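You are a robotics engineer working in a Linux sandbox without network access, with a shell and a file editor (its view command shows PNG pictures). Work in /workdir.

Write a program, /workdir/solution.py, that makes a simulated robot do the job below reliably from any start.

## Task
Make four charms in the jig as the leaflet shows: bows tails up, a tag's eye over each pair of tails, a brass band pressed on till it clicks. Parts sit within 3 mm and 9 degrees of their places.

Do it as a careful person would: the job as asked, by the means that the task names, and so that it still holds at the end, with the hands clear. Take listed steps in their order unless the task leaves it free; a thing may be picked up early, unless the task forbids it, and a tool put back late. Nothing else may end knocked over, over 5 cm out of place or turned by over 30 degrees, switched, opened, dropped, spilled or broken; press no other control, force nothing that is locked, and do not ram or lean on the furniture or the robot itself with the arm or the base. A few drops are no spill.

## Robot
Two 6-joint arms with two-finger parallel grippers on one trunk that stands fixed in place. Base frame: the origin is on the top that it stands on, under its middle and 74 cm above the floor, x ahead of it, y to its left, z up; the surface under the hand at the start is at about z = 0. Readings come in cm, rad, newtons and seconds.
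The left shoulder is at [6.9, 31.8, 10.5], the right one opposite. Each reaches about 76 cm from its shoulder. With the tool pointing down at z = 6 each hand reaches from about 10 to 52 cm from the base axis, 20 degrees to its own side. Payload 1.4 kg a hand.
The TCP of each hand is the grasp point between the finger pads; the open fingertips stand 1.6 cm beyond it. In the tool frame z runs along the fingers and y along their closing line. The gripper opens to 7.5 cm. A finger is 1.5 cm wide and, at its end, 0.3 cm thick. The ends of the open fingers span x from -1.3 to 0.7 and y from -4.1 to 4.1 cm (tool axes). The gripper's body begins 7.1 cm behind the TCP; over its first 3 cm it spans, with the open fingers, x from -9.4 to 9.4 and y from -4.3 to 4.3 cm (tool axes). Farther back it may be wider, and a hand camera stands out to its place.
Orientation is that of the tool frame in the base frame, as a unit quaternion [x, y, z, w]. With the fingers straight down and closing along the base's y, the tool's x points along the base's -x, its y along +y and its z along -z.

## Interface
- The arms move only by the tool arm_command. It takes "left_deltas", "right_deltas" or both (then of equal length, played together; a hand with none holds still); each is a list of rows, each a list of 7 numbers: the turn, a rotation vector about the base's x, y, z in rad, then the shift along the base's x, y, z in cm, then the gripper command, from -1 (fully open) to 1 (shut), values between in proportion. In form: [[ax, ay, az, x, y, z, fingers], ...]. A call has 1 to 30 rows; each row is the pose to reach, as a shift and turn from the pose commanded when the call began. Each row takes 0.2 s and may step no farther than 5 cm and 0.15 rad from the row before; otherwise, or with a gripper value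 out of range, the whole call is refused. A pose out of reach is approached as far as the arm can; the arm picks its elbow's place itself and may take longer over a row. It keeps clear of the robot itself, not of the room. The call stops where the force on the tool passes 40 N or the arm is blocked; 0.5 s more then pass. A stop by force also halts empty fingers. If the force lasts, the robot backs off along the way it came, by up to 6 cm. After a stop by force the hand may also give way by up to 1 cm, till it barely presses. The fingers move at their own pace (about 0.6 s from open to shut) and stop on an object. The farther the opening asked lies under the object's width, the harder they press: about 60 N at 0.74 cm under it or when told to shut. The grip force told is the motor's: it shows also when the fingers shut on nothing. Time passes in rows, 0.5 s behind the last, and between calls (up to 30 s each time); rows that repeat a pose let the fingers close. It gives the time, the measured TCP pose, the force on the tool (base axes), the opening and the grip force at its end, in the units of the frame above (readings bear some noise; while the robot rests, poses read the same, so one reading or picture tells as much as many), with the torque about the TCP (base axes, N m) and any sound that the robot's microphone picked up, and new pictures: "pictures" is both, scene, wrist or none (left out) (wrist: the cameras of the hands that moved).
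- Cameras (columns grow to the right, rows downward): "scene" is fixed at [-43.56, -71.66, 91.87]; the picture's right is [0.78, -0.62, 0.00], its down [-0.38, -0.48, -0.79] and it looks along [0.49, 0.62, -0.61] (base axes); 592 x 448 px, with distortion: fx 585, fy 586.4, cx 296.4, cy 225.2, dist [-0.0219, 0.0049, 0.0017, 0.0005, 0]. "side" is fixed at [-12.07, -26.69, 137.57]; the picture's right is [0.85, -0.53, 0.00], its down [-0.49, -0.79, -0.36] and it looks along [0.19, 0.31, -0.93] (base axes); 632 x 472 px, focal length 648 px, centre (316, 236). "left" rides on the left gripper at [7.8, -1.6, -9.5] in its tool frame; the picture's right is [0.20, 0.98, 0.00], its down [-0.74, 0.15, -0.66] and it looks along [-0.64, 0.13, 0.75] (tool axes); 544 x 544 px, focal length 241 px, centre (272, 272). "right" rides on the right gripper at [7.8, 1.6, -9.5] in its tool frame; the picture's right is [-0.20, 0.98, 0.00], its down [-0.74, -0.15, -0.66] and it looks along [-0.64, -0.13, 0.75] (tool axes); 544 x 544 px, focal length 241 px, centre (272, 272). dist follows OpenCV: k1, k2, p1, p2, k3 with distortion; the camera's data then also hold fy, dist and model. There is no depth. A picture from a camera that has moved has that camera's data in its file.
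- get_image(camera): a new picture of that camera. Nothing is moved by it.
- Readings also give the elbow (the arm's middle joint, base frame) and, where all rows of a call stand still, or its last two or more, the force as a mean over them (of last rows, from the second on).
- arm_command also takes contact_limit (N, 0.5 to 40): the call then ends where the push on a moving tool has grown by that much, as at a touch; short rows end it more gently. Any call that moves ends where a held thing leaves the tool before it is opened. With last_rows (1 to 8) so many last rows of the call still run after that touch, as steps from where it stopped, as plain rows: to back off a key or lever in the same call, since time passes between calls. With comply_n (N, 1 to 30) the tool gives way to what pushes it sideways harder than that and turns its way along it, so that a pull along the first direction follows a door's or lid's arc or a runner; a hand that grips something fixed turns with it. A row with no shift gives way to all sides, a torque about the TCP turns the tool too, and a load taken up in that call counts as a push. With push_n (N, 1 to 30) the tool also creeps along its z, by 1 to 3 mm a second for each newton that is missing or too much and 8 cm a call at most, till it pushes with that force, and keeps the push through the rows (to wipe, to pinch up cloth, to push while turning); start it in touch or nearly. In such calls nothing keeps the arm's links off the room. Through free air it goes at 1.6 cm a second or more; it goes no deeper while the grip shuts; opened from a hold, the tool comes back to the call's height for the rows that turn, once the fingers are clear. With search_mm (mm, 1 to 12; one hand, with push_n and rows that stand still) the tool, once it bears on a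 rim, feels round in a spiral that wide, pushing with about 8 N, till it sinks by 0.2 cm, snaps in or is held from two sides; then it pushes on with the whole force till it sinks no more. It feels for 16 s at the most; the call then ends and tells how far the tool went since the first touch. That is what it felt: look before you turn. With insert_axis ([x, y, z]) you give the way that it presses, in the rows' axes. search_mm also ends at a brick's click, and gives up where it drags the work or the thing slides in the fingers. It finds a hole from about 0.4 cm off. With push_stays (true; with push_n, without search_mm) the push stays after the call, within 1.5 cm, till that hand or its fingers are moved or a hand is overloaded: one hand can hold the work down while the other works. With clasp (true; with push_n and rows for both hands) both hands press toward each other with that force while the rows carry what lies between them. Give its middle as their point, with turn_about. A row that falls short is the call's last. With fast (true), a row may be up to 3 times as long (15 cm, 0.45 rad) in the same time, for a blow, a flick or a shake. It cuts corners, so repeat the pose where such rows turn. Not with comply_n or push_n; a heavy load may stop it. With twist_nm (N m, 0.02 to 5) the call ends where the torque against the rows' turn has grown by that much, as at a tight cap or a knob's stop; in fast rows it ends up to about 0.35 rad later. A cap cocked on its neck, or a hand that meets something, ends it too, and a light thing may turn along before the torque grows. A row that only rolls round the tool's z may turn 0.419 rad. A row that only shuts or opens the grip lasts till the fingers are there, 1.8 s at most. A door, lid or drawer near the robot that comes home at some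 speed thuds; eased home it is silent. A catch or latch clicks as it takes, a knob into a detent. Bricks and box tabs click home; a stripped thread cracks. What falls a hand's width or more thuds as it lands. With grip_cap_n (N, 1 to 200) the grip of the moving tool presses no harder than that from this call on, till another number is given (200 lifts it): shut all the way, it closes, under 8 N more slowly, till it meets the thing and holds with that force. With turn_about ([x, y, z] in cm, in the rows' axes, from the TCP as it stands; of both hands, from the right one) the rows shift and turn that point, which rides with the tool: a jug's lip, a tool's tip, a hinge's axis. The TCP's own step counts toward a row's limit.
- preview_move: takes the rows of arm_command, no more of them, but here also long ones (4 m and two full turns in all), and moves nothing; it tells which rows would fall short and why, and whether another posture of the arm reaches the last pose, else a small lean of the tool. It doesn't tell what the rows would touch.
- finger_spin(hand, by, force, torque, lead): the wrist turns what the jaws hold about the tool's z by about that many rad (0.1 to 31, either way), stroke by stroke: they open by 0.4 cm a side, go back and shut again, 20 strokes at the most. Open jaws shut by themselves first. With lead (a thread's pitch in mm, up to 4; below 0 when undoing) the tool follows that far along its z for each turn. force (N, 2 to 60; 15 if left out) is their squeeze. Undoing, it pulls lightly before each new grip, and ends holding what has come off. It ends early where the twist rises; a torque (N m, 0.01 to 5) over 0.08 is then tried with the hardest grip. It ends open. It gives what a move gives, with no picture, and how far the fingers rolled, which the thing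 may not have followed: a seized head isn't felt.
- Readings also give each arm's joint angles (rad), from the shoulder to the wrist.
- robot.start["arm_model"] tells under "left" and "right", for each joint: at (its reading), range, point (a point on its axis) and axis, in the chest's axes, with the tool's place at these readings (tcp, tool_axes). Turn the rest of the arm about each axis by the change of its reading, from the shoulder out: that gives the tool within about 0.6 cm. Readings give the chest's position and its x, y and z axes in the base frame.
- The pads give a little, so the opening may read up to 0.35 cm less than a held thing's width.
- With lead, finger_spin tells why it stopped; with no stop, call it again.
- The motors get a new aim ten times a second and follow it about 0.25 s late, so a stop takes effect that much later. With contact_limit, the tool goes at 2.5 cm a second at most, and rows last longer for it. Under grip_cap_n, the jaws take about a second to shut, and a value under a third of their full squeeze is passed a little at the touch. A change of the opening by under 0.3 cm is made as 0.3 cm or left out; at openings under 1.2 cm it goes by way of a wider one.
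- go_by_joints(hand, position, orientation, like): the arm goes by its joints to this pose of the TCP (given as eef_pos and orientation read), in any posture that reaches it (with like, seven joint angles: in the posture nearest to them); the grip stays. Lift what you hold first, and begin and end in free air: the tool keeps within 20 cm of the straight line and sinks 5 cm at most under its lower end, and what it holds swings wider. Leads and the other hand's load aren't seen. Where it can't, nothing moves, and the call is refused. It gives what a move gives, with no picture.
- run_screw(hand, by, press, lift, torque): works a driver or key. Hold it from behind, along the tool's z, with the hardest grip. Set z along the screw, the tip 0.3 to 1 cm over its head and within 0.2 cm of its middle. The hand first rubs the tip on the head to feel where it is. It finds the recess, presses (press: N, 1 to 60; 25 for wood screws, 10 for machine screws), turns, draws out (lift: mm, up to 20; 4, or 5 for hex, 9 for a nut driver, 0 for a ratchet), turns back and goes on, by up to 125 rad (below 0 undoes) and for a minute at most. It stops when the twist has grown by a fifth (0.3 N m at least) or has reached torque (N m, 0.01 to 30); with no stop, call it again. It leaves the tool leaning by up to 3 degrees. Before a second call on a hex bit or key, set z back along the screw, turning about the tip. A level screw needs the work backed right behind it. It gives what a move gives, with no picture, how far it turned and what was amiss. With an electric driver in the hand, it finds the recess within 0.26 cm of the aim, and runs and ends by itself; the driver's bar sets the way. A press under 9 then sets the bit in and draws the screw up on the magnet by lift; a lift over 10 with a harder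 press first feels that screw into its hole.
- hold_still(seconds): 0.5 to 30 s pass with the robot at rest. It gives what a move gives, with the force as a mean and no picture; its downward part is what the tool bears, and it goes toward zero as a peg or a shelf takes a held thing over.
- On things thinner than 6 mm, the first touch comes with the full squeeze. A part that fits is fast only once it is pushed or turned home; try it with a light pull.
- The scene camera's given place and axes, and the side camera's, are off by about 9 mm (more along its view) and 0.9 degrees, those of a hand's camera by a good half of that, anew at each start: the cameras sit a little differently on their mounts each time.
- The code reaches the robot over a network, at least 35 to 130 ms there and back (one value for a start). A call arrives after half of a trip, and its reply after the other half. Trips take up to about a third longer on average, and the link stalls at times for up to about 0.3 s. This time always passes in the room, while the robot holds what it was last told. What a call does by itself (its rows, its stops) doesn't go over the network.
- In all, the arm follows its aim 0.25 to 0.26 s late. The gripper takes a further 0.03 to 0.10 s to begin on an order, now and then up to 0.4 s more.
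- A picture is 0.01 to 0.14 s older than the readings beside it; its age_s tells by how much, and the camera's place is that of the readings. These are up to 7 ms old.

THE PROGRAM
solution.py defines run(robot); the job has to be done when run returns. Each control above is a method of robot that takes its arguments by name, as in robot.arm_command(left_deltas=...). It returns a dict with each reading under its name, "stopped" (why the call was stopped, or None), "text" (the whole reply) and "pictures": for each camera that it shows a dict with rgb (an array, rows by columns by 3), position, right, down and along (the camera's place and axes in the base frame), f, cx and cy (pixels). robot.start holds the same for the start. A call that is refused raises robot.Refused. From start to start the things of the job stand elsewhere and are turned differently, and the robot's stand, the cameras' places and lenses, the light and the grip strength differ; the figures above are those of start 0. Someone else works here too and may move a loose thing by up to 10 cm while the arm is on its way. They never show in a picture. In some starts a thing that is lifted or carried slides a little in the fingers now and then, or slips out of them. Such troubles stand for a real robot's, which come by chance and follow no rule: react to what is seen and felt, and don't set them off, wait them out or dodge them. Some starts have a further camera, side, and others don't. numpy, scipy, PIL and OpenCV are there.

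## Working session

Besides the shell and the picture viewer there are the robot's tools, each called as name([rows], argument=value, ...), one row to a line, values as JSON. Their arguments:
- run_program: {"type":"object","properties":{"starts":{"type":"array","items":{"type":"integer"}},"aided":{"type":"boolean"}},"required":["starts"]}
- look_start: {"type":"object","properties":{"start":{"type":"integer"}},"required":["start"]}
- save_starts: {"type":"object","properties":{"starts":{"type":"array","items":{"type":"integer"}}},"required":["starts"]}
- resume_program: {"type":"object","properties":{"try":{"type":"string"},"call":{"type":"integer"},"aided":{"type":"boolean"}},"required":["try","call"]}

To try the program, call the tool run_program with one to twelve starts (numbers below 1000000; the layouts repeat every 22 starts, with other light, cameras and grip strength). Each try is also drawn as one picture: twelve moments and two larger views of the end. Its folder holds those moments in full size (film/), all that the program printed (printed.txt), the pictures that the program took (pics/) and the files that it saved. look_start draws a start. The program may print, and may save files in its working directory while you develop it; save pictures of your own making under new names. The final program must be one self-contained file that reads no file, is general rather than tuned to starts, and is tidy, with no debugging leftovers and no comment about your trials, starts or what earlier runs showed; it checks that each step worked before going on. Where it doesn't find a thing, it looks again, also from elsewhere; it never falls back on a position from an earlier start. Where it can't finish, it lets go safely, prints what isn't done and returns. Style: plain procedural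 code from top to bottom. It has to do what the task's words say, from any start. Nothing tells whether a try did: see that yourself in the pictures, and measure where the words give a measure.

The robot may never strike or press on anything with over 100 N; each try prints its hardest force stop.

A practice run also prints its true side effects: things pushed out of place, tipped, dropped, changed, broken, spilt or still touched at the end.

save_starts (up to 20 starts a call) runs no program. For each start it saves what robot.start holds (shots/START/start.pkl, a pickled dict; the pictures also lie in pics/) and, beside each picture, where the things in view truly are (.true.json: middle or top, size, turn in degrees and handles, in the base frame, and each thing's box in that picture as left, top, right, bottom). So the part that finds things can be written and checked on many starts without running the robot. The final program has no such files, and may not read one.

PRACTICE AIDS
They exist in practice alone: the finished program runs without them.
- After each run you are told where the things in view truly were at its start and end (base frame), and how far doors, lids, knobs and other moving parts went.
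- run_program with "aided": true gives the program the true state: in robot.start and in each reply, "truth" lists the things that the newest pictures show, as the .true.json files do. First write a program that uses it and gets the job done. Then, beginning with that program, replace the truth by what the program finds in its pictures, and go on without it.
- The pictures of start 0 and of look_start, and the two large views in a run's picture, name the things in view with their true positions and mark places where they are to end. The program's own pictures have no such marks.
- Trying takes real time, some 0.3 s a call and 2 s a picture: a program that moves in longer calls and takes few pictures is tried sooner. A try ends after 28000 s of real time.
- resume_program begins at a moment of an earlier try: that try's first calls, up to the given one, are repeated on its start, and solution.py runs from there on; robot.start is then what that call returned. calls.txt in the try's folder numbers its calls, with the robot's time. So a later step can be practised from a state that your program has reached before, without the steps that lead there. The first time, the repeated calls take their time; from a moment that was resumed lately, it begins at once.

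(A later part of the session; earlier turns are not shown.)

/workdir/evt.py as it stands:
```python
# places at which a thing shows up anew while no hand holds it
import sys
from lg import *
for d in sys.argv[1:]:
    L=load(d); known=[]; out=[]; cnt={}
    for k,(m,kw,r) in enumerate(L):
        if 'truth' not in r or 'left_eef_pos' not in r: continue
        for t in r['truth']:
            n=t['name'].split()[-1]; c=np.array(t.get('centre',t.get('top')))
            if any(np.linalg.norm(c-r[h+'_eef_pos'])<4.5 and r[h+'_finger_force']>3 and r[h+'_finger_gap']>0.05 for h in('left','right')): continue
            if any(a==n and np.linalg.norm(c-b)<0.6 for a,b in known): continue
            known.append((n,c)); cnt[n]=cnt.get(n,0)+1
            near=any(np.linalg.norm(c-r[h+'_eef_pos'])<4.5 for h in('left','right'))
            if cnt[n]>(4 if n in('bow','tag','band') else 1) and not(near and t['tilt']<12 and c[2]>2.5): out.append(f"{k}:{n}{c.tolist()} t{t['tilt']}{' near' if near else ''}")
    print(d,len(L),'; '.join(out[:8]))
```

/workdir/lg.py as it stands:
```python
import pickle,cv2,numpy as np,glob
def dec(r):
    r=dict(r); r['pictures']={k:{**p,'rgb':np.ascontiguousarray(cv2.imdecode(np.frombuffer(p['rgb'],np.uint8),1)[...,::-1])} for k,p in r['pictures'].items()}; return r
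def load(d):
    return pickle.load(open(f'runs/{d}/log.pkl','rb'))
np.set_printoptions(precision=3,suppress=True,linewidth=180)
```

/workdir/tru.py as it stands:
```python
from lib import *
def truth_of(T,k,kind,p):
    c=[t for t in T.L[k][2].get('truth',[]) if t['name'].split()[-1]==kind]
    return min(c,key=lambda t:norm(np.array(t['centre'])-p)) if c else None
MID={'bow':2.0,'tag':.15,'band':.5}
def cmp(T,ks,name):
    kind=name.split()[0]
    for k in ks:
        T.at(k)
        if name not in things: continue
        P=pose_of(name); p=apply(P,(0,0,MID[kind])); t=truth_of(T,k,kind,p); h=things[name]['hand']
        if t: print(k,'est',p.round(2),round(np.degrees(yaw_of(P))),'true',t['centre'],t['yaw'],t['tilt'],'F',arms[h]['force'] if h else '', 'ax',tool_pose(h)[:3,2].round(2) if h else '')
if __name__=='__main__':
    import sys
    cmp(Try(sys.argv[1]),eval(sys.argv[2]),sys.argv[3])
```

run_program(starts=[1,2,3,4,5,6,7,8,9,11,12,13], aided=true)

```text
start 1: the program ran to its end; ended at 353 s after 260 calls; force stops 0; side effects: none; picture: runs/011_start1/film.png
truly, at the start (base frame, cm): stiff-tailed bow middle [13.5, 44.7, 2.8], turned -74.0 degrees; blank tag middle [19.8, -11.0, 2.0], turned 17.0 degrees; stiff-tailed bow middle [15.4, 37.8, 2.8], turned -74.0 degrees; blank tag middle [21.1, -15.2, 2.0], turned 17.0 degrees; stiff-tailed bow middle [19.6, 46.5, 2.8], turned -74.0 degrees; blank tag middle [22.5, -19.4, 2.0], turned 17.0 degrees; stiff-tailed bow middle [21.6, 39.5, 2.8], turned -74.0 degrees; blank tag middle [23.8, -23.6, 2.0], turned 17.0 degrees; brass crimp band middle [39.2, -9.4, 0.5], turned -51.0 degrees; brass crimp band middle [34.7, 10.6, 0.5], turned 48.0 degrees; brass crimp band middle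 [33.3, 15.7, 0.5], turned -9.0 degrees; leaflet middle [52.3, 21.0, 13.3], turned -84.0 degrees; tag rest middle [24.7, -16.4, 0.9], turned -73.0 degrees; box of crimp bands middle [63.6, -29.0, 4.0], turned -96.0 degrees; bow holder middle [17.5, 42.1, 0.8], turned -74.0 degrees; red cord cone middle [63.6, 57.0, 8.4], turned -90.0 degrees
truly, at the end (base frame, cm): stiff-tailed bow middle [26.9, 11.8, 2.8], turned -90.0 degrees; blank tag middle [25.0, 24.9, 2.8], turned -1.0 degrees; stiff-tailed bow middle [26.9, 5.2, 2.8], turned -91.0 degrees; blank tag middle [25.0, 18.3, 2.8], turned -2.0 degrees; stiff-tailed bow middle [26.9, 18.2, 2.8], turned -90.0 degrees; blank tag middle [25.1, 11.8, 2.8], turned 1.0 degrees; stiff-tailed bow middle [26.9, 24.9, 2.8], turned -90.0 degrees; blank tag middle [25.0, 5.2, 2.8], turned 0.0 degrees; bow holder middle [17.5, 42.1, 0.8], turned -74.0 degrees; tag rest middle [24.7, -16.4, 0.9], turned -73.0 degrees; tape measure middle [13.6, -87.2, 0.9], turned -90.0 degrees; dish middle [27.1, -86.0, 1.3], turned 0.0 degrees
258 NOPLAN band 3 []
Not done: charm 4 has no band.
calls 261 real 1356 cpu 26

start 2: the program ran to its end; ended at 360 s after 274 calls; force stops 0; side effects: none; picture: runs/011_start2/film.png
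truly, at the start (base frame, cm): stiff-tailed bow middle [29.5, 57.1, 2.8], turned -78.0 degrees; blank tag middle [30.2, 10.1, 2.0], turned 2.0 degrees; stiff-tailed bow middle [31.0, 50.0, 2.8], turned -78.0 degrees; blank tag middle [30.4, 5.7, 2.0], turned 2.0 degrees; stiff-tailed bow middle [35.7, 58.4, 2.8], turned -78.0 degrees; blank tag middle [30.6, 1.3, 2.0], turned 2.0 degrees; stiff-tailed bow middle [37.2, 51.4, 2.8], turned -78.0 degrees; blank tag middle [30.7, -3.1, 2.0], turned 2.0 degrees; brass crimp band middle [15.9, 21.1, 1.3], turned -2.0 degrees; brass crimp band middle [27.6, 38.3, 0.5], turned 91.0 degrees; brass crimp band middle [26.8, 22.4, 0.5], turned -112.0 degrees; brass crimp band middle [30.0, 24.7, 0.5], turned 18.0 degrees; leaflet middle [52.2, 30.2, 13.3], turned -90.0 degrees; box of crimp bands middle [58.6, -19.0, 4.0], turned -96.0 degrees; bow holder middle [33.3, 54.2, 0.8], turned -78.0 degrees; tag rest middle [33.5, 3.6, 0.9], turned -88.0 degrees
truly, at the end (base frame, cm): stiff-tailed bow middle [21.9, 28.2, 2.8], turned -91.0 degrees; blank tag middle [20.0, 34.8, 2.8], turned 0.0 degrees; stiff-tailed bow middle [21.9, 34.9, 2.8], turned -90.0 degrees; blank tag middle [20.1, 21.7, 2.8], turned 0.0 degrees; stiff-tailed bow middle [21.9, 15.1, 2.8], turned 90.0 degrees; blank tag middle [20.0, 28.3, 2.8], turned -1.0 degrees; stiff-tailed bow middle [21.9, 21.7, 2.8], turned -90.0 degrees; blank tag middle [20.0, 15.1, 2.8], turned -1.0 degrees; brass crimp band middle [21.9, 15.1, 3.5], turned 140.0 degrees; brass crimp band middle [21.9, 21.7, 3.5], turned 50.0 degrees; brass crimp band middle [21.9, 34.9, 3.5], turned -69.0 degrees; brass crimp band middle [21.9, 28.2, 3.5], turned 41.0 degrees; bow holder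 middle [33.4, 54.2, 0.8], turned -78.0 degrees; dish middle [22.1, -76.0, 1.3], turned 0.0 degrees; tape measure middle [8.6, -77.2, 0.9], turned -90.0 degrees; leaflet middle [52.2, 30.2, 13.3], turned -90.0 degrees
34 UNSEEN tag 5 4.0
36 UNSEEN tag 5 1.8
39 UNSEEN tag 5 0
calls 275 real 1429 cpu 27

start 3: the program ran to its end; ended at 393 s after 297 calls; force stops 0; side effects: none; picture: runs/011_start3/film.png
truly, at the start (base frame, cm): stiff-tailed bow middle [13.7, 6.8, 2.8], turned -122.0 degrees; blank tag middle [17.1, -37.3, 2.0], turned 0.0 degrees; stiff-tailed bow middle [9.8, 0.7, 2.8], turned -122.0 degrees; blank tag middle [17.2, -41.7, 2.0], turned 0.0 degrees; stiff-tailed bow middle [19.1, 3.4, 2.8], turned -122.0 degrees; blank tag middle [17.2, -46.1, 2.0], turned 0.0 degrees; stiff-tailed bow middle [15.2, -2.7, 2.8], turned -122.0 degrees; blank tag middle [17.2, -50.5, 2.0], turned 0.0 degrees; brass crimp band middle [33.5, -54.0, 0.5], turned -3.0 degrees; brass crimp band middle [16.1, -12.9, 0.5], turned -177.0 degrees; brass crimp band middle [33.7, -43.6, 0.5], turned -175.0 degrees; brass crimp band middle [32.4, -22.6, 0.5], turned 178.0 degrees; tag rest middle [20.2, -43.8, 0.9], turned -90.0 degrees; red cord cone middle [63.6, 27.0, 8.4], turned -90.0 degrees; bow holder middle [14.5, 2.0, 0.8], turned -122.0 degrees; leaflet middle [49.7, -9.2, 13.3], turned -102.0 degrees
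truly, at the end (base frame, cm): stiff-tailed bow middle [26.9, -5.1, 2.8], turned 90.0 degrees; blank tag middle [25.0, -24.9, 2.8], turned 1.0 degrees; stiff-tailed bow middle [26.9, -24.9, 2.8], turned 90.0 degrees; blank tag middle [25.0, -5.1, 2.8], turned 0.0 degrees; stiff-tailed bow middle [26.9, -18.3, 2.8], turned 90.0 degrees; blank tag middle [25.0, -11.7, 2.8], turned 0.0 degrees; stiff-tailed bow middle [26.9, -11.7, 2.8], turned 90.0 degrees; blank tag middle [25.0, -18.3, 2.8], turned -2.0 degrees; brass crimp band middle [26.9, -11.7, 3.5], turned 55.0 degrees; brass crimp band middle [16.1, -12.9, 0.5], turned -177.0 degrees; brass crimp band middle [26.9, -18.3, 3.5], turned -132.0 degrees; brass crimp band middle [26.9, -5.1, 3.5], turned 146.0 degrees; tag rest middle [20.2, -43.8, 0.9], turned -90.0 degrees; bow holder middle [14.5, 2.0, 0.8], turned -122.0 degrees; red cord cone middle [63.6, 27.0, 8.4], turned -90.0 degrees
60 TROUBLE band 10 the fingers missed the band 0.0
203 BLOCKED tag 5 1.0 [ 0.703 -0.018  0.651] 0.014914937053846302 -0.06230225392754653
210 BLOCKED tag 5 1.0 [0.72  0.071 0.596] -0.09352892938181738 -0.12330945681106487
218 BLOCKED tag 5 0.4 [0.324 0.047 1.012] -0.06780782965118777 -0.14189727921115286
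225 BLOCKED tag 5 0.4 [0.266 0.023 0.883] -0.14547492269253606 -0.1417537686279976
234 BLOCKED tag 5 0.4 [0.325 0.05  0.973] -0.1471748022070551 -0.14291296157502884
242 BLOCKED tag 5 0.4 [0.194 0.082 0.858] -0.1589511657062414 -0.15327180069894283
243 TROUBLE tag 5 the tag does not go in 5.01
247 NOPLAN tag 3 []
Not done: charm 4 has no tag.
calls 298 real 1483 cpu 32

start 4: the program ran to its end; ended at 328 s after 262 calls; force stops 0; side effects: none; picture: runs/011_start4/film.png
truly, at the start (base frame, cm): stiff-tailed bow middle [27.0, 17.6, 2.8], turned -82.0 degrees; blank tag middle [22.1, -40.2, 2.0], turned -12.0 degrees; stiff-tailed bow middle [28.1, 10.5, 2.8], turned -82.0 degrees; blank tag middle [21.1, -44.5, 2.0], turned -12.0 degrees; stiff-tailed bow middle [33.4, 18.5, 2.8], turned -82.0 degrees; blank tag middle [20.2, -48.8, 2.0], turned -12.0 degrees; stiff-tailed bow middle [34.4, 11.4, 2.8], turned -82.0 degrees; blank tag middle [19.2, -53.1, 2.0], turned -12.0 degrees; brass crimp band middle [36.7, -22.6, 0.5], turned -96.0 degrees; brass crimp band middle [31.8, -25.1, 0.5], turned -37.0 degrees; brass crimp band middle [28.6, -33.3, 0.5], turned 101.0 degrees; brass crimp band middle [31.6, -21.0, 0.5], turned 78.0 degrees; bow holder middle [30.7, 14.5, 0.8], turned -82.0 degrees; red cord cone middle [63.6, 27.0, 8.4], turned -90.0 degrees; tag rest middle [23.6, -47.3, 0.9], turned -102.0 degrees; leaflet middle [53.9, -4.0, 13.3], turned -76.0 degrees
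truly, at the end (base frame, cm): stiff-tailed bow middle [26.9, -25.0, 2.8], turned -90.0 degrees; blank tag middle [25.0, -5.1, 2.8], turned 0.0 degrees; stiff-tailed bow middle [26.9, -11.7, 2.8], turned -90.0 degrees; blank tag middle [25.0, -11.8, 2.8], turned 0.0 degrees; stiff-tailed bow middle [26.9, -5.0, 2.8], turned -90.0 degrees; blank tag middle [25.0, -18.3, 2.8], turned 0.0 degrees; stiff-tailed bow middle [26.9, -18.3, 2.8], turned -90.0 degrees; blank tag middle [25.1, -24.9, 2.8], turned -1.0 degrees; brass crimp band middle [26.9, -18.3, 3.5], turned -97.0 degrees; brass crimp band middle [26.9, -5.0, 3.5], turned -38.0 degrees; brass crimp band middle [26.9, -25.0, 3.5], turned 130.0 degrees; brass crimp band middle [26.9, -11.7, 3.5], turned 80.0 degrees; tag rest middle [23.6, -47.3, 0.9], turned -102.0 degrees; bow holder middle [30.7, 14.5, 0.8], turned -82.0 degrees; red cord cone middle [63.6, 27.0, 8.4], turned -90.0 degrees
calls 263 real 1300 cpu 26

start 5: the program ran to its end; ended at 339 s after 260 calls; force stops 0; side effects: none; picture: runs/011_start5/film.png
truly, at the start (base frame, cm): stiff-tailed bow middle [24.5, 36.1, 2.8], turned -65.0 degrees; blank tag middle [22.7, -18.8, 2.0], turned -21.0 degrees; stiff-tailed bow middle [27.5, 29.6, 2.8], turned -65.0 degrees; blank tag middle [21.1, -22.9, 2.0], turned -21.0 degrees; stiff-tailed bow middle [30.3, 38.8, 2.8], turned -65.0 degrees; blank tag middle [19.6, -27.0, 2.0], turned -21.0 degrees; stiff-tailed bow middle [33.3, 32.2, 2.8], turned -65.0 degrees; blank tag middle [18.0, -31.1, 2.0], turned -21.0 degrees; brass crimp band middle [51.5, -23.9, 0.5], turned 145.0 degrees; brass crimp band middle [36.9, -24.6, 0.5], turned 9.0 degrees; bow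 holder middle [28.9, 34.2, 0.8], turned -65.0 degrees; tag rest middle [23.2, -26.0, 0.9], turned -111.0 degrees; leaflet middle [52.3, 6.4, 13.3], turned -98.0 degrees; box of crimp bands middle [63.6, -39.0, 4.0], turned -96.0 degrees; red cord cone middle [63.6, 47.0, 8.4], turned -90.0 degrees
truly, at the end (base frame, cm): stiff-tailed bow middle [26.9, 8.4, 2.8], turned -90.0 degrees; stiff-tailed bow middle [26.9, -4.9, 2.8], turned -90.0 degrees; blank tag middle [25.0, 1.7, 2.8], turned 1.0 degrees; stiff-tailed bow middle [26.9, 14.9, 2.8], turned -90.0 degrees; blank tag middle [25.0, 8.4, 2.8], turned 0.0 degrees; stiff-tailed bow middle [26.9, 1.8, 2.8], turned -90.0 degrees; blank tag middle [18.0, -31.1, 2.0], turned -21.0 degrees; bow holder middle [28.9, 34.2, 0.8], turned -65.0 degrees; tag rest middle [23.2, -26.0, 0.9], turned -111.0 degrees
57 UNSEEN band 10 4.0
58 UNSEEN band 10 1.8
60 UNSEEN band 10 0
61 TROUBLE band 10 the fingers missed the band 0.0
66 GONE band 10 [34.149  9.798 -0.   ]
66 TROUBLE band 10 the band is not where it was 2.2
203 NOPLAN tag 3 ['tag 8']
Not done: charm 4 has no tag.
calls 261 real 1204 cpu 27

start 6: the program ran to its end; ended at 353 s after 277 calls; force stops 0; side effects: none; picture: runs/011_start6/film.png
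truly, at the start (base frame, cm): stiff-tailed bow middle [19.3, 14.3, 2.8], turned -77.0 degrees; blank tag middle [16.8, -39.2, 2.0], turned -20.0 degrees; stiff-tailed bow middle [20.8, 7.3, 2.8], turned -77.0 degrees; blank tag middle [15.4, -43.4, 2.0], turned -20.0 degrees; stiff-tailed bow middle [25.5, 15.7, 2.8], turned -77.0 degrees; blank tag middle [13.9, -47.5, 2.0], turned -20.0 degrees; stiff-tailed bow middle [27.1, 8.7, 2.8], turned -77.0 degrees; blank tag middle [12.4, -51.6, 2.0], turned -20.0 degrees; brass crimp band middle [17.8, -64.0, 0.5], turned 11.0 degrees; brass crimp band middle [39.2, -43.9, 0.5], turned -9.0 degrees; brass crimp band middle [33.2, -16.5, 0.5], turned -9.0 degrees; brass crimp band middle [33.2, -19.7, 0.5], turned 120.0 degrees; leaflet middle [57.1, -14.0, 13.3], turned -96.0 degrees; red cord cone middle [63.6, 27.0, 8.4], turned -90.0 degrees; bow holder middle [23.2, 11.5, 0.8], turned -77.0 degrees; tag rest middle [17.4, -46.4, 0.9], turned -110.0 degrees
truly, at the end (base frame, cm): stiff-tailed bow middle [26.9, -18.3, 2.8], turned -90.0 degrees; blank tag middle [25.0, -24.9, 2.8], turned -1.0 degrees; stiff-tailed bow middle [26.9, -5.1, 2.8], turned -90.0 degrees; blank tag middle [25.0, -5.1, 2.8], turned 0.0 degrees; stiff-tailed bow middle [26.9, -25.0, 2.8], turned -90.0 degrees; blank tag middle [25.0, -11.7, 2.8], turned 0.0 degrees; stiff-tailed bow middle [26.9, -11.7, 2.8], turned -90.0 degrees; blank tag middle [25.0, -18.3, 2.8], turned 0.0 degrees; brass crimp band middle [26.9, -25.0, 3.5], turned 98.0 degrees; brass crimp band middle [26.9, -18.3, 3.5], turned 37.0 degrees; brass crimp band middle [26.9, -11.7, 3.5], turned -24.0 degrees; brass crimp band middle [26.9, -5.1, 3.5], turned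 123.0 degrees; tag rest middle [17.4, -46.4, 0.9], turned -110.0 degrees; bow holder middle [23.1, 11.5, 0.8], turned -78.0 degrees; red cord cone middle [63.6, 27.0, 8.4], turned -90.0 degrees
76 MOVED holder
calls 278 real 1381 cpu 27

start 7: the program ran to its end; ended at 369 s after 278 calls; force stops 0; side effects: none; picture: runs/011_start7/film.png
truly, at the start (base frame, cm): stiff-tailed bow middle [24.2, 30.9, 2.8], turned -123.0 degrees; blank tag middle [25.4, -29.9, 2.0], turned -23.0 degrees; stiff-tailed bow middle [20.3, 24.8, 2.8], turned -123.0 degrees; blank tag middle [23.7, -34.0, 2.0], turned -23.0 degrees; stiff-tailed bow middle [29.6, 27.4, 2.8], turned -123.0 degrees; blank tag middle [21.9, -38.0, 2.0], turned -23.0 degrees; stiff-tailed bow middle [25.7, 21.3, 2.8], turned -123.0 degrees; blank tag middle [20.2, -42.1, 2.0], turned -23.0 degrees; brass crimp band middle [32.6, -16.9, 0.5], turned 128.0 degrees; brass crimp band middle [9.0, -0.6, 0.5], turned 5.0 degrees; brass crimp band middle [27.1, -22.9, 0.5], turned -92.0 degrees; brass crimp band middle [41.4, -49.4, 0.5], turned 38.0 degrees; leaflet middle [49.9, -9.9, 13.3], turned -94.0 degrees; bow holder middle [25.0, 26.1, 0.8], turned -123.0 degrees; tag rest middle [25.6, -37.2, 0.9], turned -113.0 degrees; red cord cone middle [63.6, 37.0, 8.4], turned -90.0 degrees
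truly, at the end (base frame, cm): stiff-tailed bow middle [26.9, -8.2, 2.8], turned -90.0 degrees; blank tag middle [25.1, -1.7, 2.8], turned 1.0 degrees; stiff-tailed bow middle [26.9, -14.9, 2.8], turned -90.0 degrees; blank tag middle [25.0, 4.9, 2.8], turned -1.0 degrees; stiff-tailed bow middle [26.9, -1.6, 2.8], turned -90.0 degrees; blank tag middle [25.0, -14.9, 2.8], turned -1.0 degrees; stiff-tailed bow middle [26.9, 4.9, 2.8], turned -90.0 degrees; blank tag middle [25.0, -8.2, 2.8], turned 0.0 degrees; tag rest middle [25.6, -37.2, 0.9], turned -113.0 degrees; bow holder middle [24.9, 26.1, 0.8], turned -123.0 degrees
99 UNSEEN bow 1 0
121 UNSEEN bow 2 0
calls 279 real 1381 cpu 27

start 8: the program ran to its end; ended at 347 s after 264 calls; force stops 0; side effects: none; picture: runs/011_start8/film.png
truly, at the start (base frame, cm): stiff-tailed bow middle [26.9, 47.4, 2.8], turned -116.0 degrees; blank tag middle [12.3, -5.7, 2.0], turned 3.0 degrees; stiff-tailed bow middle [23.8, 40.9, 2.8], turned -116.0 degrees; blank tag middle [12.6, -10.1, 2.0], turned 3.0 degrees; stiff-tailed bow middle [32.7, 44.7, 2.8], turned -116.0 degrees; blank tag middle [12.8, -14.5, 2.0], turned 3.0 degrees; stiff-tailed bow middle [29.6, 38.2, 2.8], turned -116.0 degrees; blank tag middle [13.0, -18.9, 2.0], turned 3.0 degrees; brass crimp band middle [35.7, 5.5, 0.5], turned 36.0 degrees; brass crimp band middle [35.3, 23.6, 0.5], turned -177.0 degrees; brass crimp band middle [33.2, -2.2, 0.5], turned -171.0 degrees; brass crimp band middle [36.0, -18.5, 0.5], turned 76.0 degrees; bow holder middle [28.2, 42.8, 0.8], turned -116.0 degrees; box of crimp bands middle [63.6, -29.0, 4.0], turned -96.0 degrees; leaflet middle [56.3, 7.4, 13.3], turned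 -104.0 degrees; tag rest middle [15.7, -12.1, 0.9], turned -87.0 degrees
truly, at the end (base frame, cm): stiff-tailed bow middle [26.9, 5.2, 2.8], turned -90.0 degrees; blank tag middle [25.0, 24.8, 2.8], turned 0.0 degrees; stiff-tailed bow middle [26.9, 11.8, 2.8], turned -90.0 degrees; blank tag middle [25.0, 18.4, 2.8], turned -1.0 degrees; stiff-tailed bow middle [26.9, 18.3, 2.8], turned -90.0 degrees; blank tag middle [25.1, 11.8, 2.8], turned 0.0 degrees; stiff-tailed bow middle [26.9, 24.9, 2.8], turned -90.0 degrees; blank tag middle [25.0, 5.2, 2.8], turned 0.0 degrees; brass crimp band middle [26.9, 24.9, 3.5], turned 64.0 degrees; brass crimp band middle [26.9, 18.3, 3.5], turned -174.0 degrees; brass crimp band middle [26.9, 11.8, 3.5], turned 157.0 degrees; brass crimp band middle [26.9, 5.2, 3.5], turned 48.0 degrees; bow holder middle [28.2, 42.8, 0.8], turned -115.0 degrees; tag rest middle [15.7, -12.1, 0.9], turned -87.0 degrees; dish middle [27.1, -86.0, 1.3], turned 0.0 degrees
calls 265 real 1299 cpu 27

start 9: the program ran to its end; ended at 275 s after 207 calls; force stops 1, the hardest at 40 N; side effects: none; picture: runs/011_start9/film.png
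truly, at the start (base frame, cm): stiff-tailed bow middle [18.4, 44.8, 2.8], turned -56.0 degrees; blank tag middle [12.6, -8.6, 2.0], turned 3.0 degrees; stiff-tailed bow middle [22.4, 38.8, 2.8], turned -56.0 degrees; blank tag middle [12.8, -13.0, 2.0], turned 3.0 degrees; stiff-tailed bow middle [23.7, 48.3, 2.8], turned -56.0 degrees; blank tag middle [13.1, -17.4, 2.0], turned 3.0 degrees; stiff-tailed bow middle [27.7, 42.4, 2.8], turned -56.0 degrees; blank tag middle [13.3, -21.8, 2.0], turned 3.0 degrees; brass crimp band middle [5.1, -14.2, 0.5], turned 91.0 degrees; brass crimp band middle [11.8, 16.1, 0.5], turned 12.0 degrees; brass crimp band middle [29.4, 16.6, 0.5], turned -149.0 degrees; brass crimp band middle [36.5, -23.0, 0.5], turned 30.0 degrees; bow holder middle [23.0, 43.6, 0.8], turned -56.0 degrees; box of crimp bands middle [58.6, -29.0, 4.0], turned -96.0 degrees; leaflet middle [44.1, 2.7, 13.3], turned -97.0 degrees; tag rest middle [16.0, -15.0, 0.9], turned -87.0 degrees
truly, at the end (base frame, cm): stiff-tailed bow middle [24.3, 11.2, 1.2], turned -96.0 degrees; blank tag middle [20.1, 24.9, 2.8], turned 0.0 degrees; stiff-tailed bow middle [21.9, 18.2, 2.8], turned -90.0 degrees; blank tag middle [20.0, 18.2, 2.8], turned 0.0 degrees; stiff-tailed bow middle [20.6, 11.6, 2.6], turned -90.0 degrees; blank tag middle [13.1, -17.4, 2.0], turned 3.0 degrees; stiff-tailed bow middle [21.9, 24.9, 2.8], turned -90.0 degrees; blank tag middle [13.3, -21.8, 2.0], turned 3.0 degrees; brass crimp band middle [21.9, 18.2, 3.5], turned 56.0 degrees; brass crimp band middle [11.8, 16.1, 0.5], turned 12.0 degrees; brass crimp band middle [21.9, 24.9, 3.5], turned -116.0 degrees; brass crimp band middle [36.5, -23.0, 0.5], turned 30.0 degrees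; bow holder middle [23.0, 43.6, 0.8], turned -56.0 degrees; tag rest middle [16.0, -15.0, 0.9], turned -87.0 degrees; dish middle [22.1, -86.0, 1.3], turned 0.0 degrees; tape measure middle [8.6, -87.2, 0.9], turned -90.0 degrees
108 BLOCKED bow 3 0.3 [ 0.052 -0.056  0.642] -4.47033796003509e-19 -4.47033796003509e-19
113 BLOCKED bow 3 0.3 [-0.068  0.057  0.655] -4.47033796003509e-19 -4.47033796003509e-19
121 BLOCKED bow 3 0.3 [-0.099 -0.098  0.666] -4.47033796003509e-19 -4.47033796003509e-19
126 BLOCKED bow 3 0.3 [0.176 0.03  0.642] -4.47033796003509e-19 -4.47033796003509e-19
132 BLOCKED bow 3 0.3 [-0.011  0.11   0.653] -4.47033796003509e-19 -4.47033796003509e-19
138 BLOCKED bow 3 0.3 [-0.023 -0.161  0.649] -4.47033796003509e-19 -4.47033796003509e-19
139 TROUBLE bow 3 the bow does not go in 0.2
152 TROUBLE bow 1 the arm was stopped 0.2
156 NOPLAN bow 2 []
Not done: charm 3 has no bow.
156 NOPLAN bow 3 []
Not done: charm 4 has no bow.
calls 208 real 1041 cpu 22

start 11: the program ran to its end; ended at 329 s after 240 calls; force stops 0; side effects: none; picture: runs/011_start11/film.png
truly, at the start (base frame, cm): stiff-tailed bow middle [12.8, 8.8, 2.8], turned -61.0 degrees; blank tag middle [29.9, -38.0, 2.0], turned 1.0 degrees; stiff-tailed bow middle [16.3, 2.6, 2.8], turned -61.0 degrees; blank tag middle [30.0, -42.4, 2.0], turned 1.0 degrees; stiff-tailed bow middle [18.4, 12.0, 2.8], turned -61.0 degrees; blank tag middle [30.1, -46.8, 2.0], turned 1.0 degrees; stiff-tailed bow middle [21.9, 5.7, 2.8], turned -61.0 degrees; blank tag middle [30.3, -51.2, 2.0], turned 1.0 degrees; brass crimp band middle [36.2, -31.3, 0.5], turned 132.0 degrees; brass crimp band middle [14.2, -9.8, 0.5], turned 106.0 degrees; brass crimp band middle [33.3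, -26.5, 0.5], turned 125.0 degrees; brass crimp band middle [28.9, -24.7, 1.3], turned 66.0 degrees; leaflet middle [51.7, -7.1, 13.3], turned -98.0 degrees; red cord cone middle [63.6, 27.0, 8.4], turned -90.0 degrees; tag rest middle [33.1, -44.5, 0.9], turned -89.0 degrees; bow holder middle [17.4, 7.3, 0.8], turned -61.0 degrees
truly, at the end (base frame, cm): stiff-tailed bow middle [26.9, -18.4, 2.8], turned -90.0 degrees; blank tag middle [25.1, -5.0, 2.8], turned 0.0 degrees; stiff-tailed bow middle [26.9, -11.7, 2.8], turned -90.0 degrees; blank tag middle [25.0, -24.9, 2.8], turned 0.0 degrees; stiff-tailed bow middle [26.9, -24.9, 2.8], turned -90.0 degrees; blank tag middle [25.0, -18.4, 2.8], turned 0.0 degrees; stiff-tailed bow middle [26.9, -5.1, 2.8], turned -90.0 degrees; blank tag middle [25.1, -11.7, 2.8], turned -1.0 degrees; brass crimp band middle [26.9, -18.4, 3.5], turned 41.0 degrees; tag rest middle [33.1, -44.5, 0.9], turned -89.0 degrees; bow holder middle [17.4, 7.3, 0.8], turned -61.0 degrees; red cord cone middle [63.6, 27.0, 8.4], turned -90.0 degrees
208 GONE band 9 [ 28.231 -25.253   0.8  ]
208 TROUBLE band 9 the band is not where it was 2.15
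238 NOPLAN band 3 []
Not done: charm 4 has no band.
calls 241 real 1272 cpu 25

start 12: the program ran to its end; ended at 353 s after 255 calls; force stops 0; side effects: none; picture: runs/011_start12/film.png
truly, at the start (base frame, cm): stiff-tailed bow middle [11.3, 13.4, 2.8], turned -91.0 degrees; blank tag middle [30.5, -37.6, 2.0], turned -13.0 degrees; stiff-tailed bow middle [11.2, 6.2, 2.8], turned -91.0 degrees; blank tag middle [29.5, -41.9, 2.0], turned -13.0 degrees; stiff-tailed bow middle [17.7, 13.3, 2.8], turned -91.0 degrees; blank tag middle [28.6, -46.2, 2.0], turned -13.0 degrees; stiff-tailed bow middle [17.6, 6.1, 2.8], turned -91.0 degrees; blank tag middle [27.6, -50.4, 2.0], turned -13.0 degrees; brass crimp band middle [36.2, -6.6, 0.5], turned 168.0 degrees; brass crimp band middle [21.2, -62.8, 0.5], turned 169.0 degrees; brass crimp band middle [2.0, -53.0, 0.5], turned -68.0 degrees; tag rest middle [32.0, -44.7, 0.9], turned -103.0 degrees; leaflet middle [54.8, -11.9, 13.3], turned -90.0 degrees; red cord cone middle [63.6, 27.0, 8.4], turned -90.0 degrees; bow holder middle [14.4, 9.7, 0.8], turned -91.0 degrees; box of crimp bands middle [63.6, -59.0, 4.0], turned -96.0 degrees
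truly, at the end (base frame, cm): stiff-tailed bow middle [26.9, -24.9, 2.8], turned -90.0 degrees; blank tag middle [25.0, -5.1, 2.8], turned 1.0 degrees; stiff-tailed bow middle [26.9, -11.7, 2.8], turned -90.0 degrees; blank tag middle [25.0, -24.8, 2.8], turned 0.0 degrees; stiff-tailed bow middle [26.9, -18.2, 2.8], turned 90.0 degrees; blank tag middle [25.0, -18.3, 2.8], turned 1.0 degrees; stiff-tailed bow middle [26.9, -5.0, 2.8], turned -90.0 degrees; blank tag middle [25.0, -11.7, 2.8], turned 0.0 degrees; tag rest middle [32.0, -44.7, 0.9], turned -103.0 degrees; bow holder middle [14.4, 9.7, 0.8], turned -91.0 degrees; red cord cone middle [63.6, 27.0, 8.4], turned -90.0 degrees
125 UNSEEN bow 1 0
253 NOPLAN band 3 ['band 9']
Not done: charm 4 has no band.
calls 256 real 1322 cpu 25

start 13: the program ran to its end; ended at 228 s after 166 calls; force stops 0; side effects: none; picture: runs/011_start13/film.png
truly, at the start (base frame, cm): stiff-tailed bow middle [30.3, 56.3, 2.8], turned -123.0 degrees; blank tag middle [12.8, -4.4, 2.0], turned -4.0 degrees; stiff-tailed bow middle [26.4, 50.2, 2.8], turned -123.0 degrees; blank tag middle [12.5, -8.8, 2.0], turned -4.0 degrees; stiff-tailed bow middle [35.7, 52.8, 2.8], turned -123.0 degrees; blank tag middle [12.2, -13.2, 2.0], turned -4.0 degrees; stiff-tailed bow middle [31.8, 46.7, 2.8], turned -123.0 degrees; blank tag middle [11.9, -17.6, 2.0], turned -4.0 degrees; brass crimp band middle [42.0, -12.3, 0.5], turned 44.0 degrees; bow holder middle [31.1, 51.5, 0.8], turned -123.0 degrees; box of crimp bands middle [63.6, -24.0, 4.0], turned -96.0 degrees; tag rest middle [15.3, -11.2, 0.9], turned -94.0 degrees; leaflet middle [55.4, 12.0, 13.3], turned -86.0 degrees; red cord cone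 middle [63.6, 62.0, 8.4], turned -90.0 degrees
truly, at the end (base frame, cm): stiff-tailed bow middle [26.9, 10.1, 2.8], turned -90.0 degrees; blank tag middle [25.0, 23.3, 2.8], turned 0.0 degrees; stiff-tailed bow middle [26.9, 16.6, 2.8], turned -90.0 degrees; blank tag middle [25.0, 29.8, 2.8], turned 0.0 degrees; stiff-tailed bow middle [26.9, 23.3, 2.8], turned -90.0 degrees; blank tag middle [25.0, 16.6, 2.8], turned 0.0 degrees; stiff-tailed bow middle [26.9, 29.9, 2.8], turned -90.0 degrees; blank tag middle [11.9, -17.6, 2.0], turned -4.0 degrees; brass crimp band middle [42.0, -12.3, 0.5], turned 44.0 degrees; brass crimp band middle [24.0, 20.8, 1.3], turned -98.0 degrees; brass crimp band middle [41.2, 20.8, 0.5], turned -4.0 degrees; brass crimp band middle [26.9, 29.9, 3.5], turned -160.0 degrees; bow holder middle [31.1, 51.5, 0.8], turned -123.0 degrees; tape measure middle [13.6, -82.2, 0.9], turned -90.0 degrees; dish middle [27.1, -81.0, 1.3], turned 0.0 degrees; tag rest middle [15.3, -11.2, 0.9], turned -94.0 degrees
164 TROUBLE tag 8 no way leads to the tag 7.49
Traceback (most recent call last):
  File "solution.py", line 1128, in fit_part
    pick(name, plan)
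    ~~~~^^^^^^^^^^^^
  File "solution.py", line 1037, in pick
    require(travel(hand, above(pose_of(name) @ G), pictures='wrist'), f'no way leads to the {kind}')
    ~~~~~~~^^^^^^^^^^^^^^^^^^^^^^^^^^^^^^^^^^^^^^^^^^^^^^^^^^^^^^^^^^^^^^^^^^^^^^^^^^^^^^^^^^^^^^^^^
  File "solution.py", line 110, in require
    raise RuntimeError(trouble)
RuntimeError: no way leads to the tag

During handling of the above exception, another exception occurred:

Traceback (most recent call last):
  File "solution.py", line 1191, in run
    try: _run(rec)
         ~~~~^^^^^
  File "solution.py", line 1157, in run
    if station not in failed and not fit_part(kind, station):
                                     ~~~~~~~~^^^^^^^^^^^^^^^
  File "solution.py", line 1145, in fit_part
    rise(hand)
    ~~~~^^^^^^
  File "solution.py", line 990, in rise
    move(hand, shift(z=2.2) @ start, 0.8)
    ~~~~^^^^^^^^^^^^^^^^^^^^^^^^^^^^^^^^^
  File "solution.py", line 964, in move
    play({hand: line_path(hand, forward(hand, arm['q'] + change + lag), step)}, pictures='wrist', **options)
    ~~~~^^^^^^^^^^^^^^^^^^^^^^^^^^^^^^^^^^^^^^^^^^^^^^^^^^^^^^^^^^^^^^^^^^^^^^^^^^^^^^^^^^^^^^^^^^^^^^^^^^^^
  File "solution.py", line 140, in play
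    raise RuntimeError('the arm was stopped')
RuntimeError: the arm was stopped

calls 167 real 854 cpu 18
```

```bash
cd /workdir && python3 evt.py 011_start{1,2,3,4,5,6,7,8,9,11,12,13} 2>&1 | cut -c1-300 | head -14; grep -E "bands|plan band" runs/011_start5/trace.txt runs/011_start3/trace.txt | cut -c1-260 | head -8;  python3 tru.py 011_start9 "[94,96,97,98,99,100,101,103,106,107,108]" "bow 3"; grep -E "^(9[0-9]|10[0-3]) (closed|travel|plan)" runs/011_start9/trace.txt; python3 - <<'E'
from lg import *
for d,ks in(('011_start5',(3,6,55,56,57,58,60,66)),('011_start3',(53,54,55,56,57,58,59,60))):
    L=load(d)
    for k in ks: print(d,k,[t['centre'] for t in L[k][2].get('truth',[]) if 'crimp band' in t['name'] and 'box' not in t['name']],L[k][2]['left_eef_pos'] if d[-1]=='5' else L[k][2]['right_eef_pos'])
E
```

```text
011_start1 261 
011_start2 275 
011_start3 298 
011_start4 263 
011_start5 261 57:band[33.5, 14.4, 0.5] t0; 58:band[33.3, 15.6, 0.5] t0
011_start6 278 
011_start7 279 258:leaflet[48.8, -0.4, 13.3] t0
011_start8 265 
011_start9 208 152:bow[20.4, 11.5, 2.3] t77; 153:bow[24.3, 11.2, 1.2] t124
011_start11 241 
011_start12 256 
011_start13 167 107:band[24.0, 20.8, 1.3] t0
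runs/011_start5/trace.txt:12 bands [(array([ 35.7, -25. ,   0. ]), 5), (array([34., 10.,  0.]), 6), (array([32. , -5.2,  0. ]), 5), (array([ 50. , -24.7,   0. ]), 4)]
runs/011_start5/trace.txt:55 plan band 10 0 left 0.4324729309012921 [ 0. -0. -1.] 1.2
runs/011_start5/trace.txt:65 plan band 10 0 left 0.432875002142159 [ 0. -0. -1.] 1.2
runs/011_start5/trace.txt:70 plan band 13 0 left 0.4266221457624457 [ 0. -0. -1.] 1.2
runs/011_start5/trace.txt:203 plan band 11 1 left 0.6025945038668721 [ 0.  0. -1.] 1.2
runs/011_start5/trace.txt:227 plan band 9 2 right 0.46610667709115366 [ 0.  0. -1.] 1.2
runs/011_start3/trace.txt:10 bands [(array([ 15.8, -12.8,   0. ]), 1), (array([ 31.7, -23. ,   0. ]), 5), (array([ 32.5, -43.5,   0. ]), 3), (array([ 32.7, -54. ,   0. ]), 4)]
runs/011_start3/trace.txt:52 plan band 10 0 right 0.4675671249905741 [ 0.  0. -1.] 1.2
94 est [24.21 48.11  2.8 ] 33 true [23.7, 48.3, 2.8] -56.0 0 F  ax 
96 est [24.16 47.89  2.8 ] 33 true [23.7, 48.3, 2.8] -56.0 0 F  ax 
97 est [24.17 47.9   2.8 ] 33 true [23.7, 48.3, 2.8] -56.0 0 F  ax 
98 est [24.18 47.91  2.8 ] 33 true [23.7, 48.3, 2.8] -56.0 0 F  ax 
99 est [24.15 47.95  2.8 ] 33 true [23.7, 48.3, 2.8] -56.0 1 F [-0.2  0.1 -0.2] ax [-0.02  0.   -1.  ]
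100 est [24.03 47.93  4.98] 33 true [23.6, 48.3, 4.9] -56.0 1 F [ 0.2 -0.1 -0.6] ax [-0.02 -0.   -1.  ]
101 est [24.2  47.86  9.03] 32 true [23.7, 48.4, 9.0] -56.0 1 F [-0.6 -0.6 -1.8] ax [-0.02  0.   -1.  ]
103 est [21.64 11.57  4.93] -1 true [21.7, 11.8, 4.9] -83.0 1 F [ 0.6 -0.4  1.1] ax [ 0.01  0.   -1.  ]
106 est [21.8  11.42  3.9 ] -1 true [21.9, 11.7, 3.8] -83.0 1 F [-0.3 -0.4 -1.1] ax [ 0.  0. -1.]
107 est [21.84 11.38  3.74] -1 true [21.9, 11.6, 3.7] -83.0 1 F [ 2.4 -1.8  3.5] ax [ 0.01 -0.   -1.  ]
108 est [21.83 11.38  3.73] -1 true [21.9, 11.6, 3.7] -82.0 1 F [ 1.6 -1.2  7. ] ax [ 0.01 -0.01 -1.  ]
94 plan bow 3 2 left 0.23756037694928966 [ 0.  0. -1.] 0.4
94 travel left [24.214 48.111 10.5  ] 1
99 closed bow 3 0.2 [-0.001 -0.004  0.003 -0.077 -0.041 -0.128]
101 travel left [21.668 11.444 10.5  ] 1
011_start5 3 [[33.1, -5.0, 0.5], [51.5, -23.9, 0.5], [36.9, -24.6, 0.5], [34.3, 10.1, 0.5]] [26.18, 30.09, 16.27]
011_start5 6 [[33.1, -5.0, 0.5], [51.5, -23.9, 0.5], [36.9, -24.6, 0.5], [34.3, 10.1, 0.5]] [14.54, 11.85, 16.2]
011_start5 55 [[33.1, -5.0, 0.5], [34.3, 10.1, 0.5]] [22.35, 14.89, 10.36]
011_start5 56 [[33.1, -5.0, 0.5], [36.9, -24.6, 0.5], [34.3, 10.1, 0.5]] [33.78, 10.36, 10.66]
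011_start5 57 [[33.1, -5.0, 0.5], [33.5, 14.4, 0.5]] [34.12, 10.25, 5.98]
011_start5 58 [[33.1, -5.0, 0.5], [33.3, 15.6, 0.5]] [34.09, 10.34, 3.69]
011_start5 60 [[33.1, -5.0, 0.5], [33.3, 15.6, 0.5]] [34.01, 10.32, 1.76]
011_start5 66 [[33.1, -5.0, 0.5], [33.3, 15.6, 0.5]] [34.08, 10.22, 10.44]
011_start3 53 [[33.5, -54.0, 0.5], [16.1, -12.9, 0.5], [33.7, -43.6, 0.5], [32.4, -22.6, 0.5]] [32.05, -22.87, 10.62]
011_start3 54 [[33.5, -54.0, 0.5], [16.1, -12.9, 0.5], [33.7, -43.6, 0.5], [32.4, -22.6, 0.5]] [32.68, -22.76, 5.89]
011_start3 55 [[33.5, -54.0, 0.5], [16.1, -12.9, 0.5], [33.7, -43.6, 0.5], [32.4, -22.6, 0.5]] [32.6, -22.61, 3.59]
011_start3 56 [[33.5, -54.0, 0.5], [16.1, -12.9, 0.5], [33.7, -43.6, 0.5], [32.4, -22.6, 0.5]] [32.35, -22.59, 2.86]
011_start3 57 [[33.5, -54.0, 0.5], [16.1, -12.9, 0.5], [33.7, -43.6, 0.5], [32.4, -22.6, 0.5]] [32.26, -22.68, 2.65]
011_start3 58 [[33.5, -54.0, 0.5], [16.1, -12.9, 0.5], [33.7, -43.6, 0.5], [32.4, -22.6, 0.5]] [32.25, -22.67, 2.62]
011_start3 59 [[33.5, -54.0, 0.5], [16.1, -12.9, 0.5], [33.7, -43.6, 0.5], [32.4, -22.6, 0.5]] [32.25, -22.68, 2.63]
011_start3 60 [[33.5, -54.0, 0.5], [16.1, -12.9, 0.5], [33.7, -43.6, 0.5], [32.4, -22.6, 0.5]] [32.49, -22.69, 2.53]
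```

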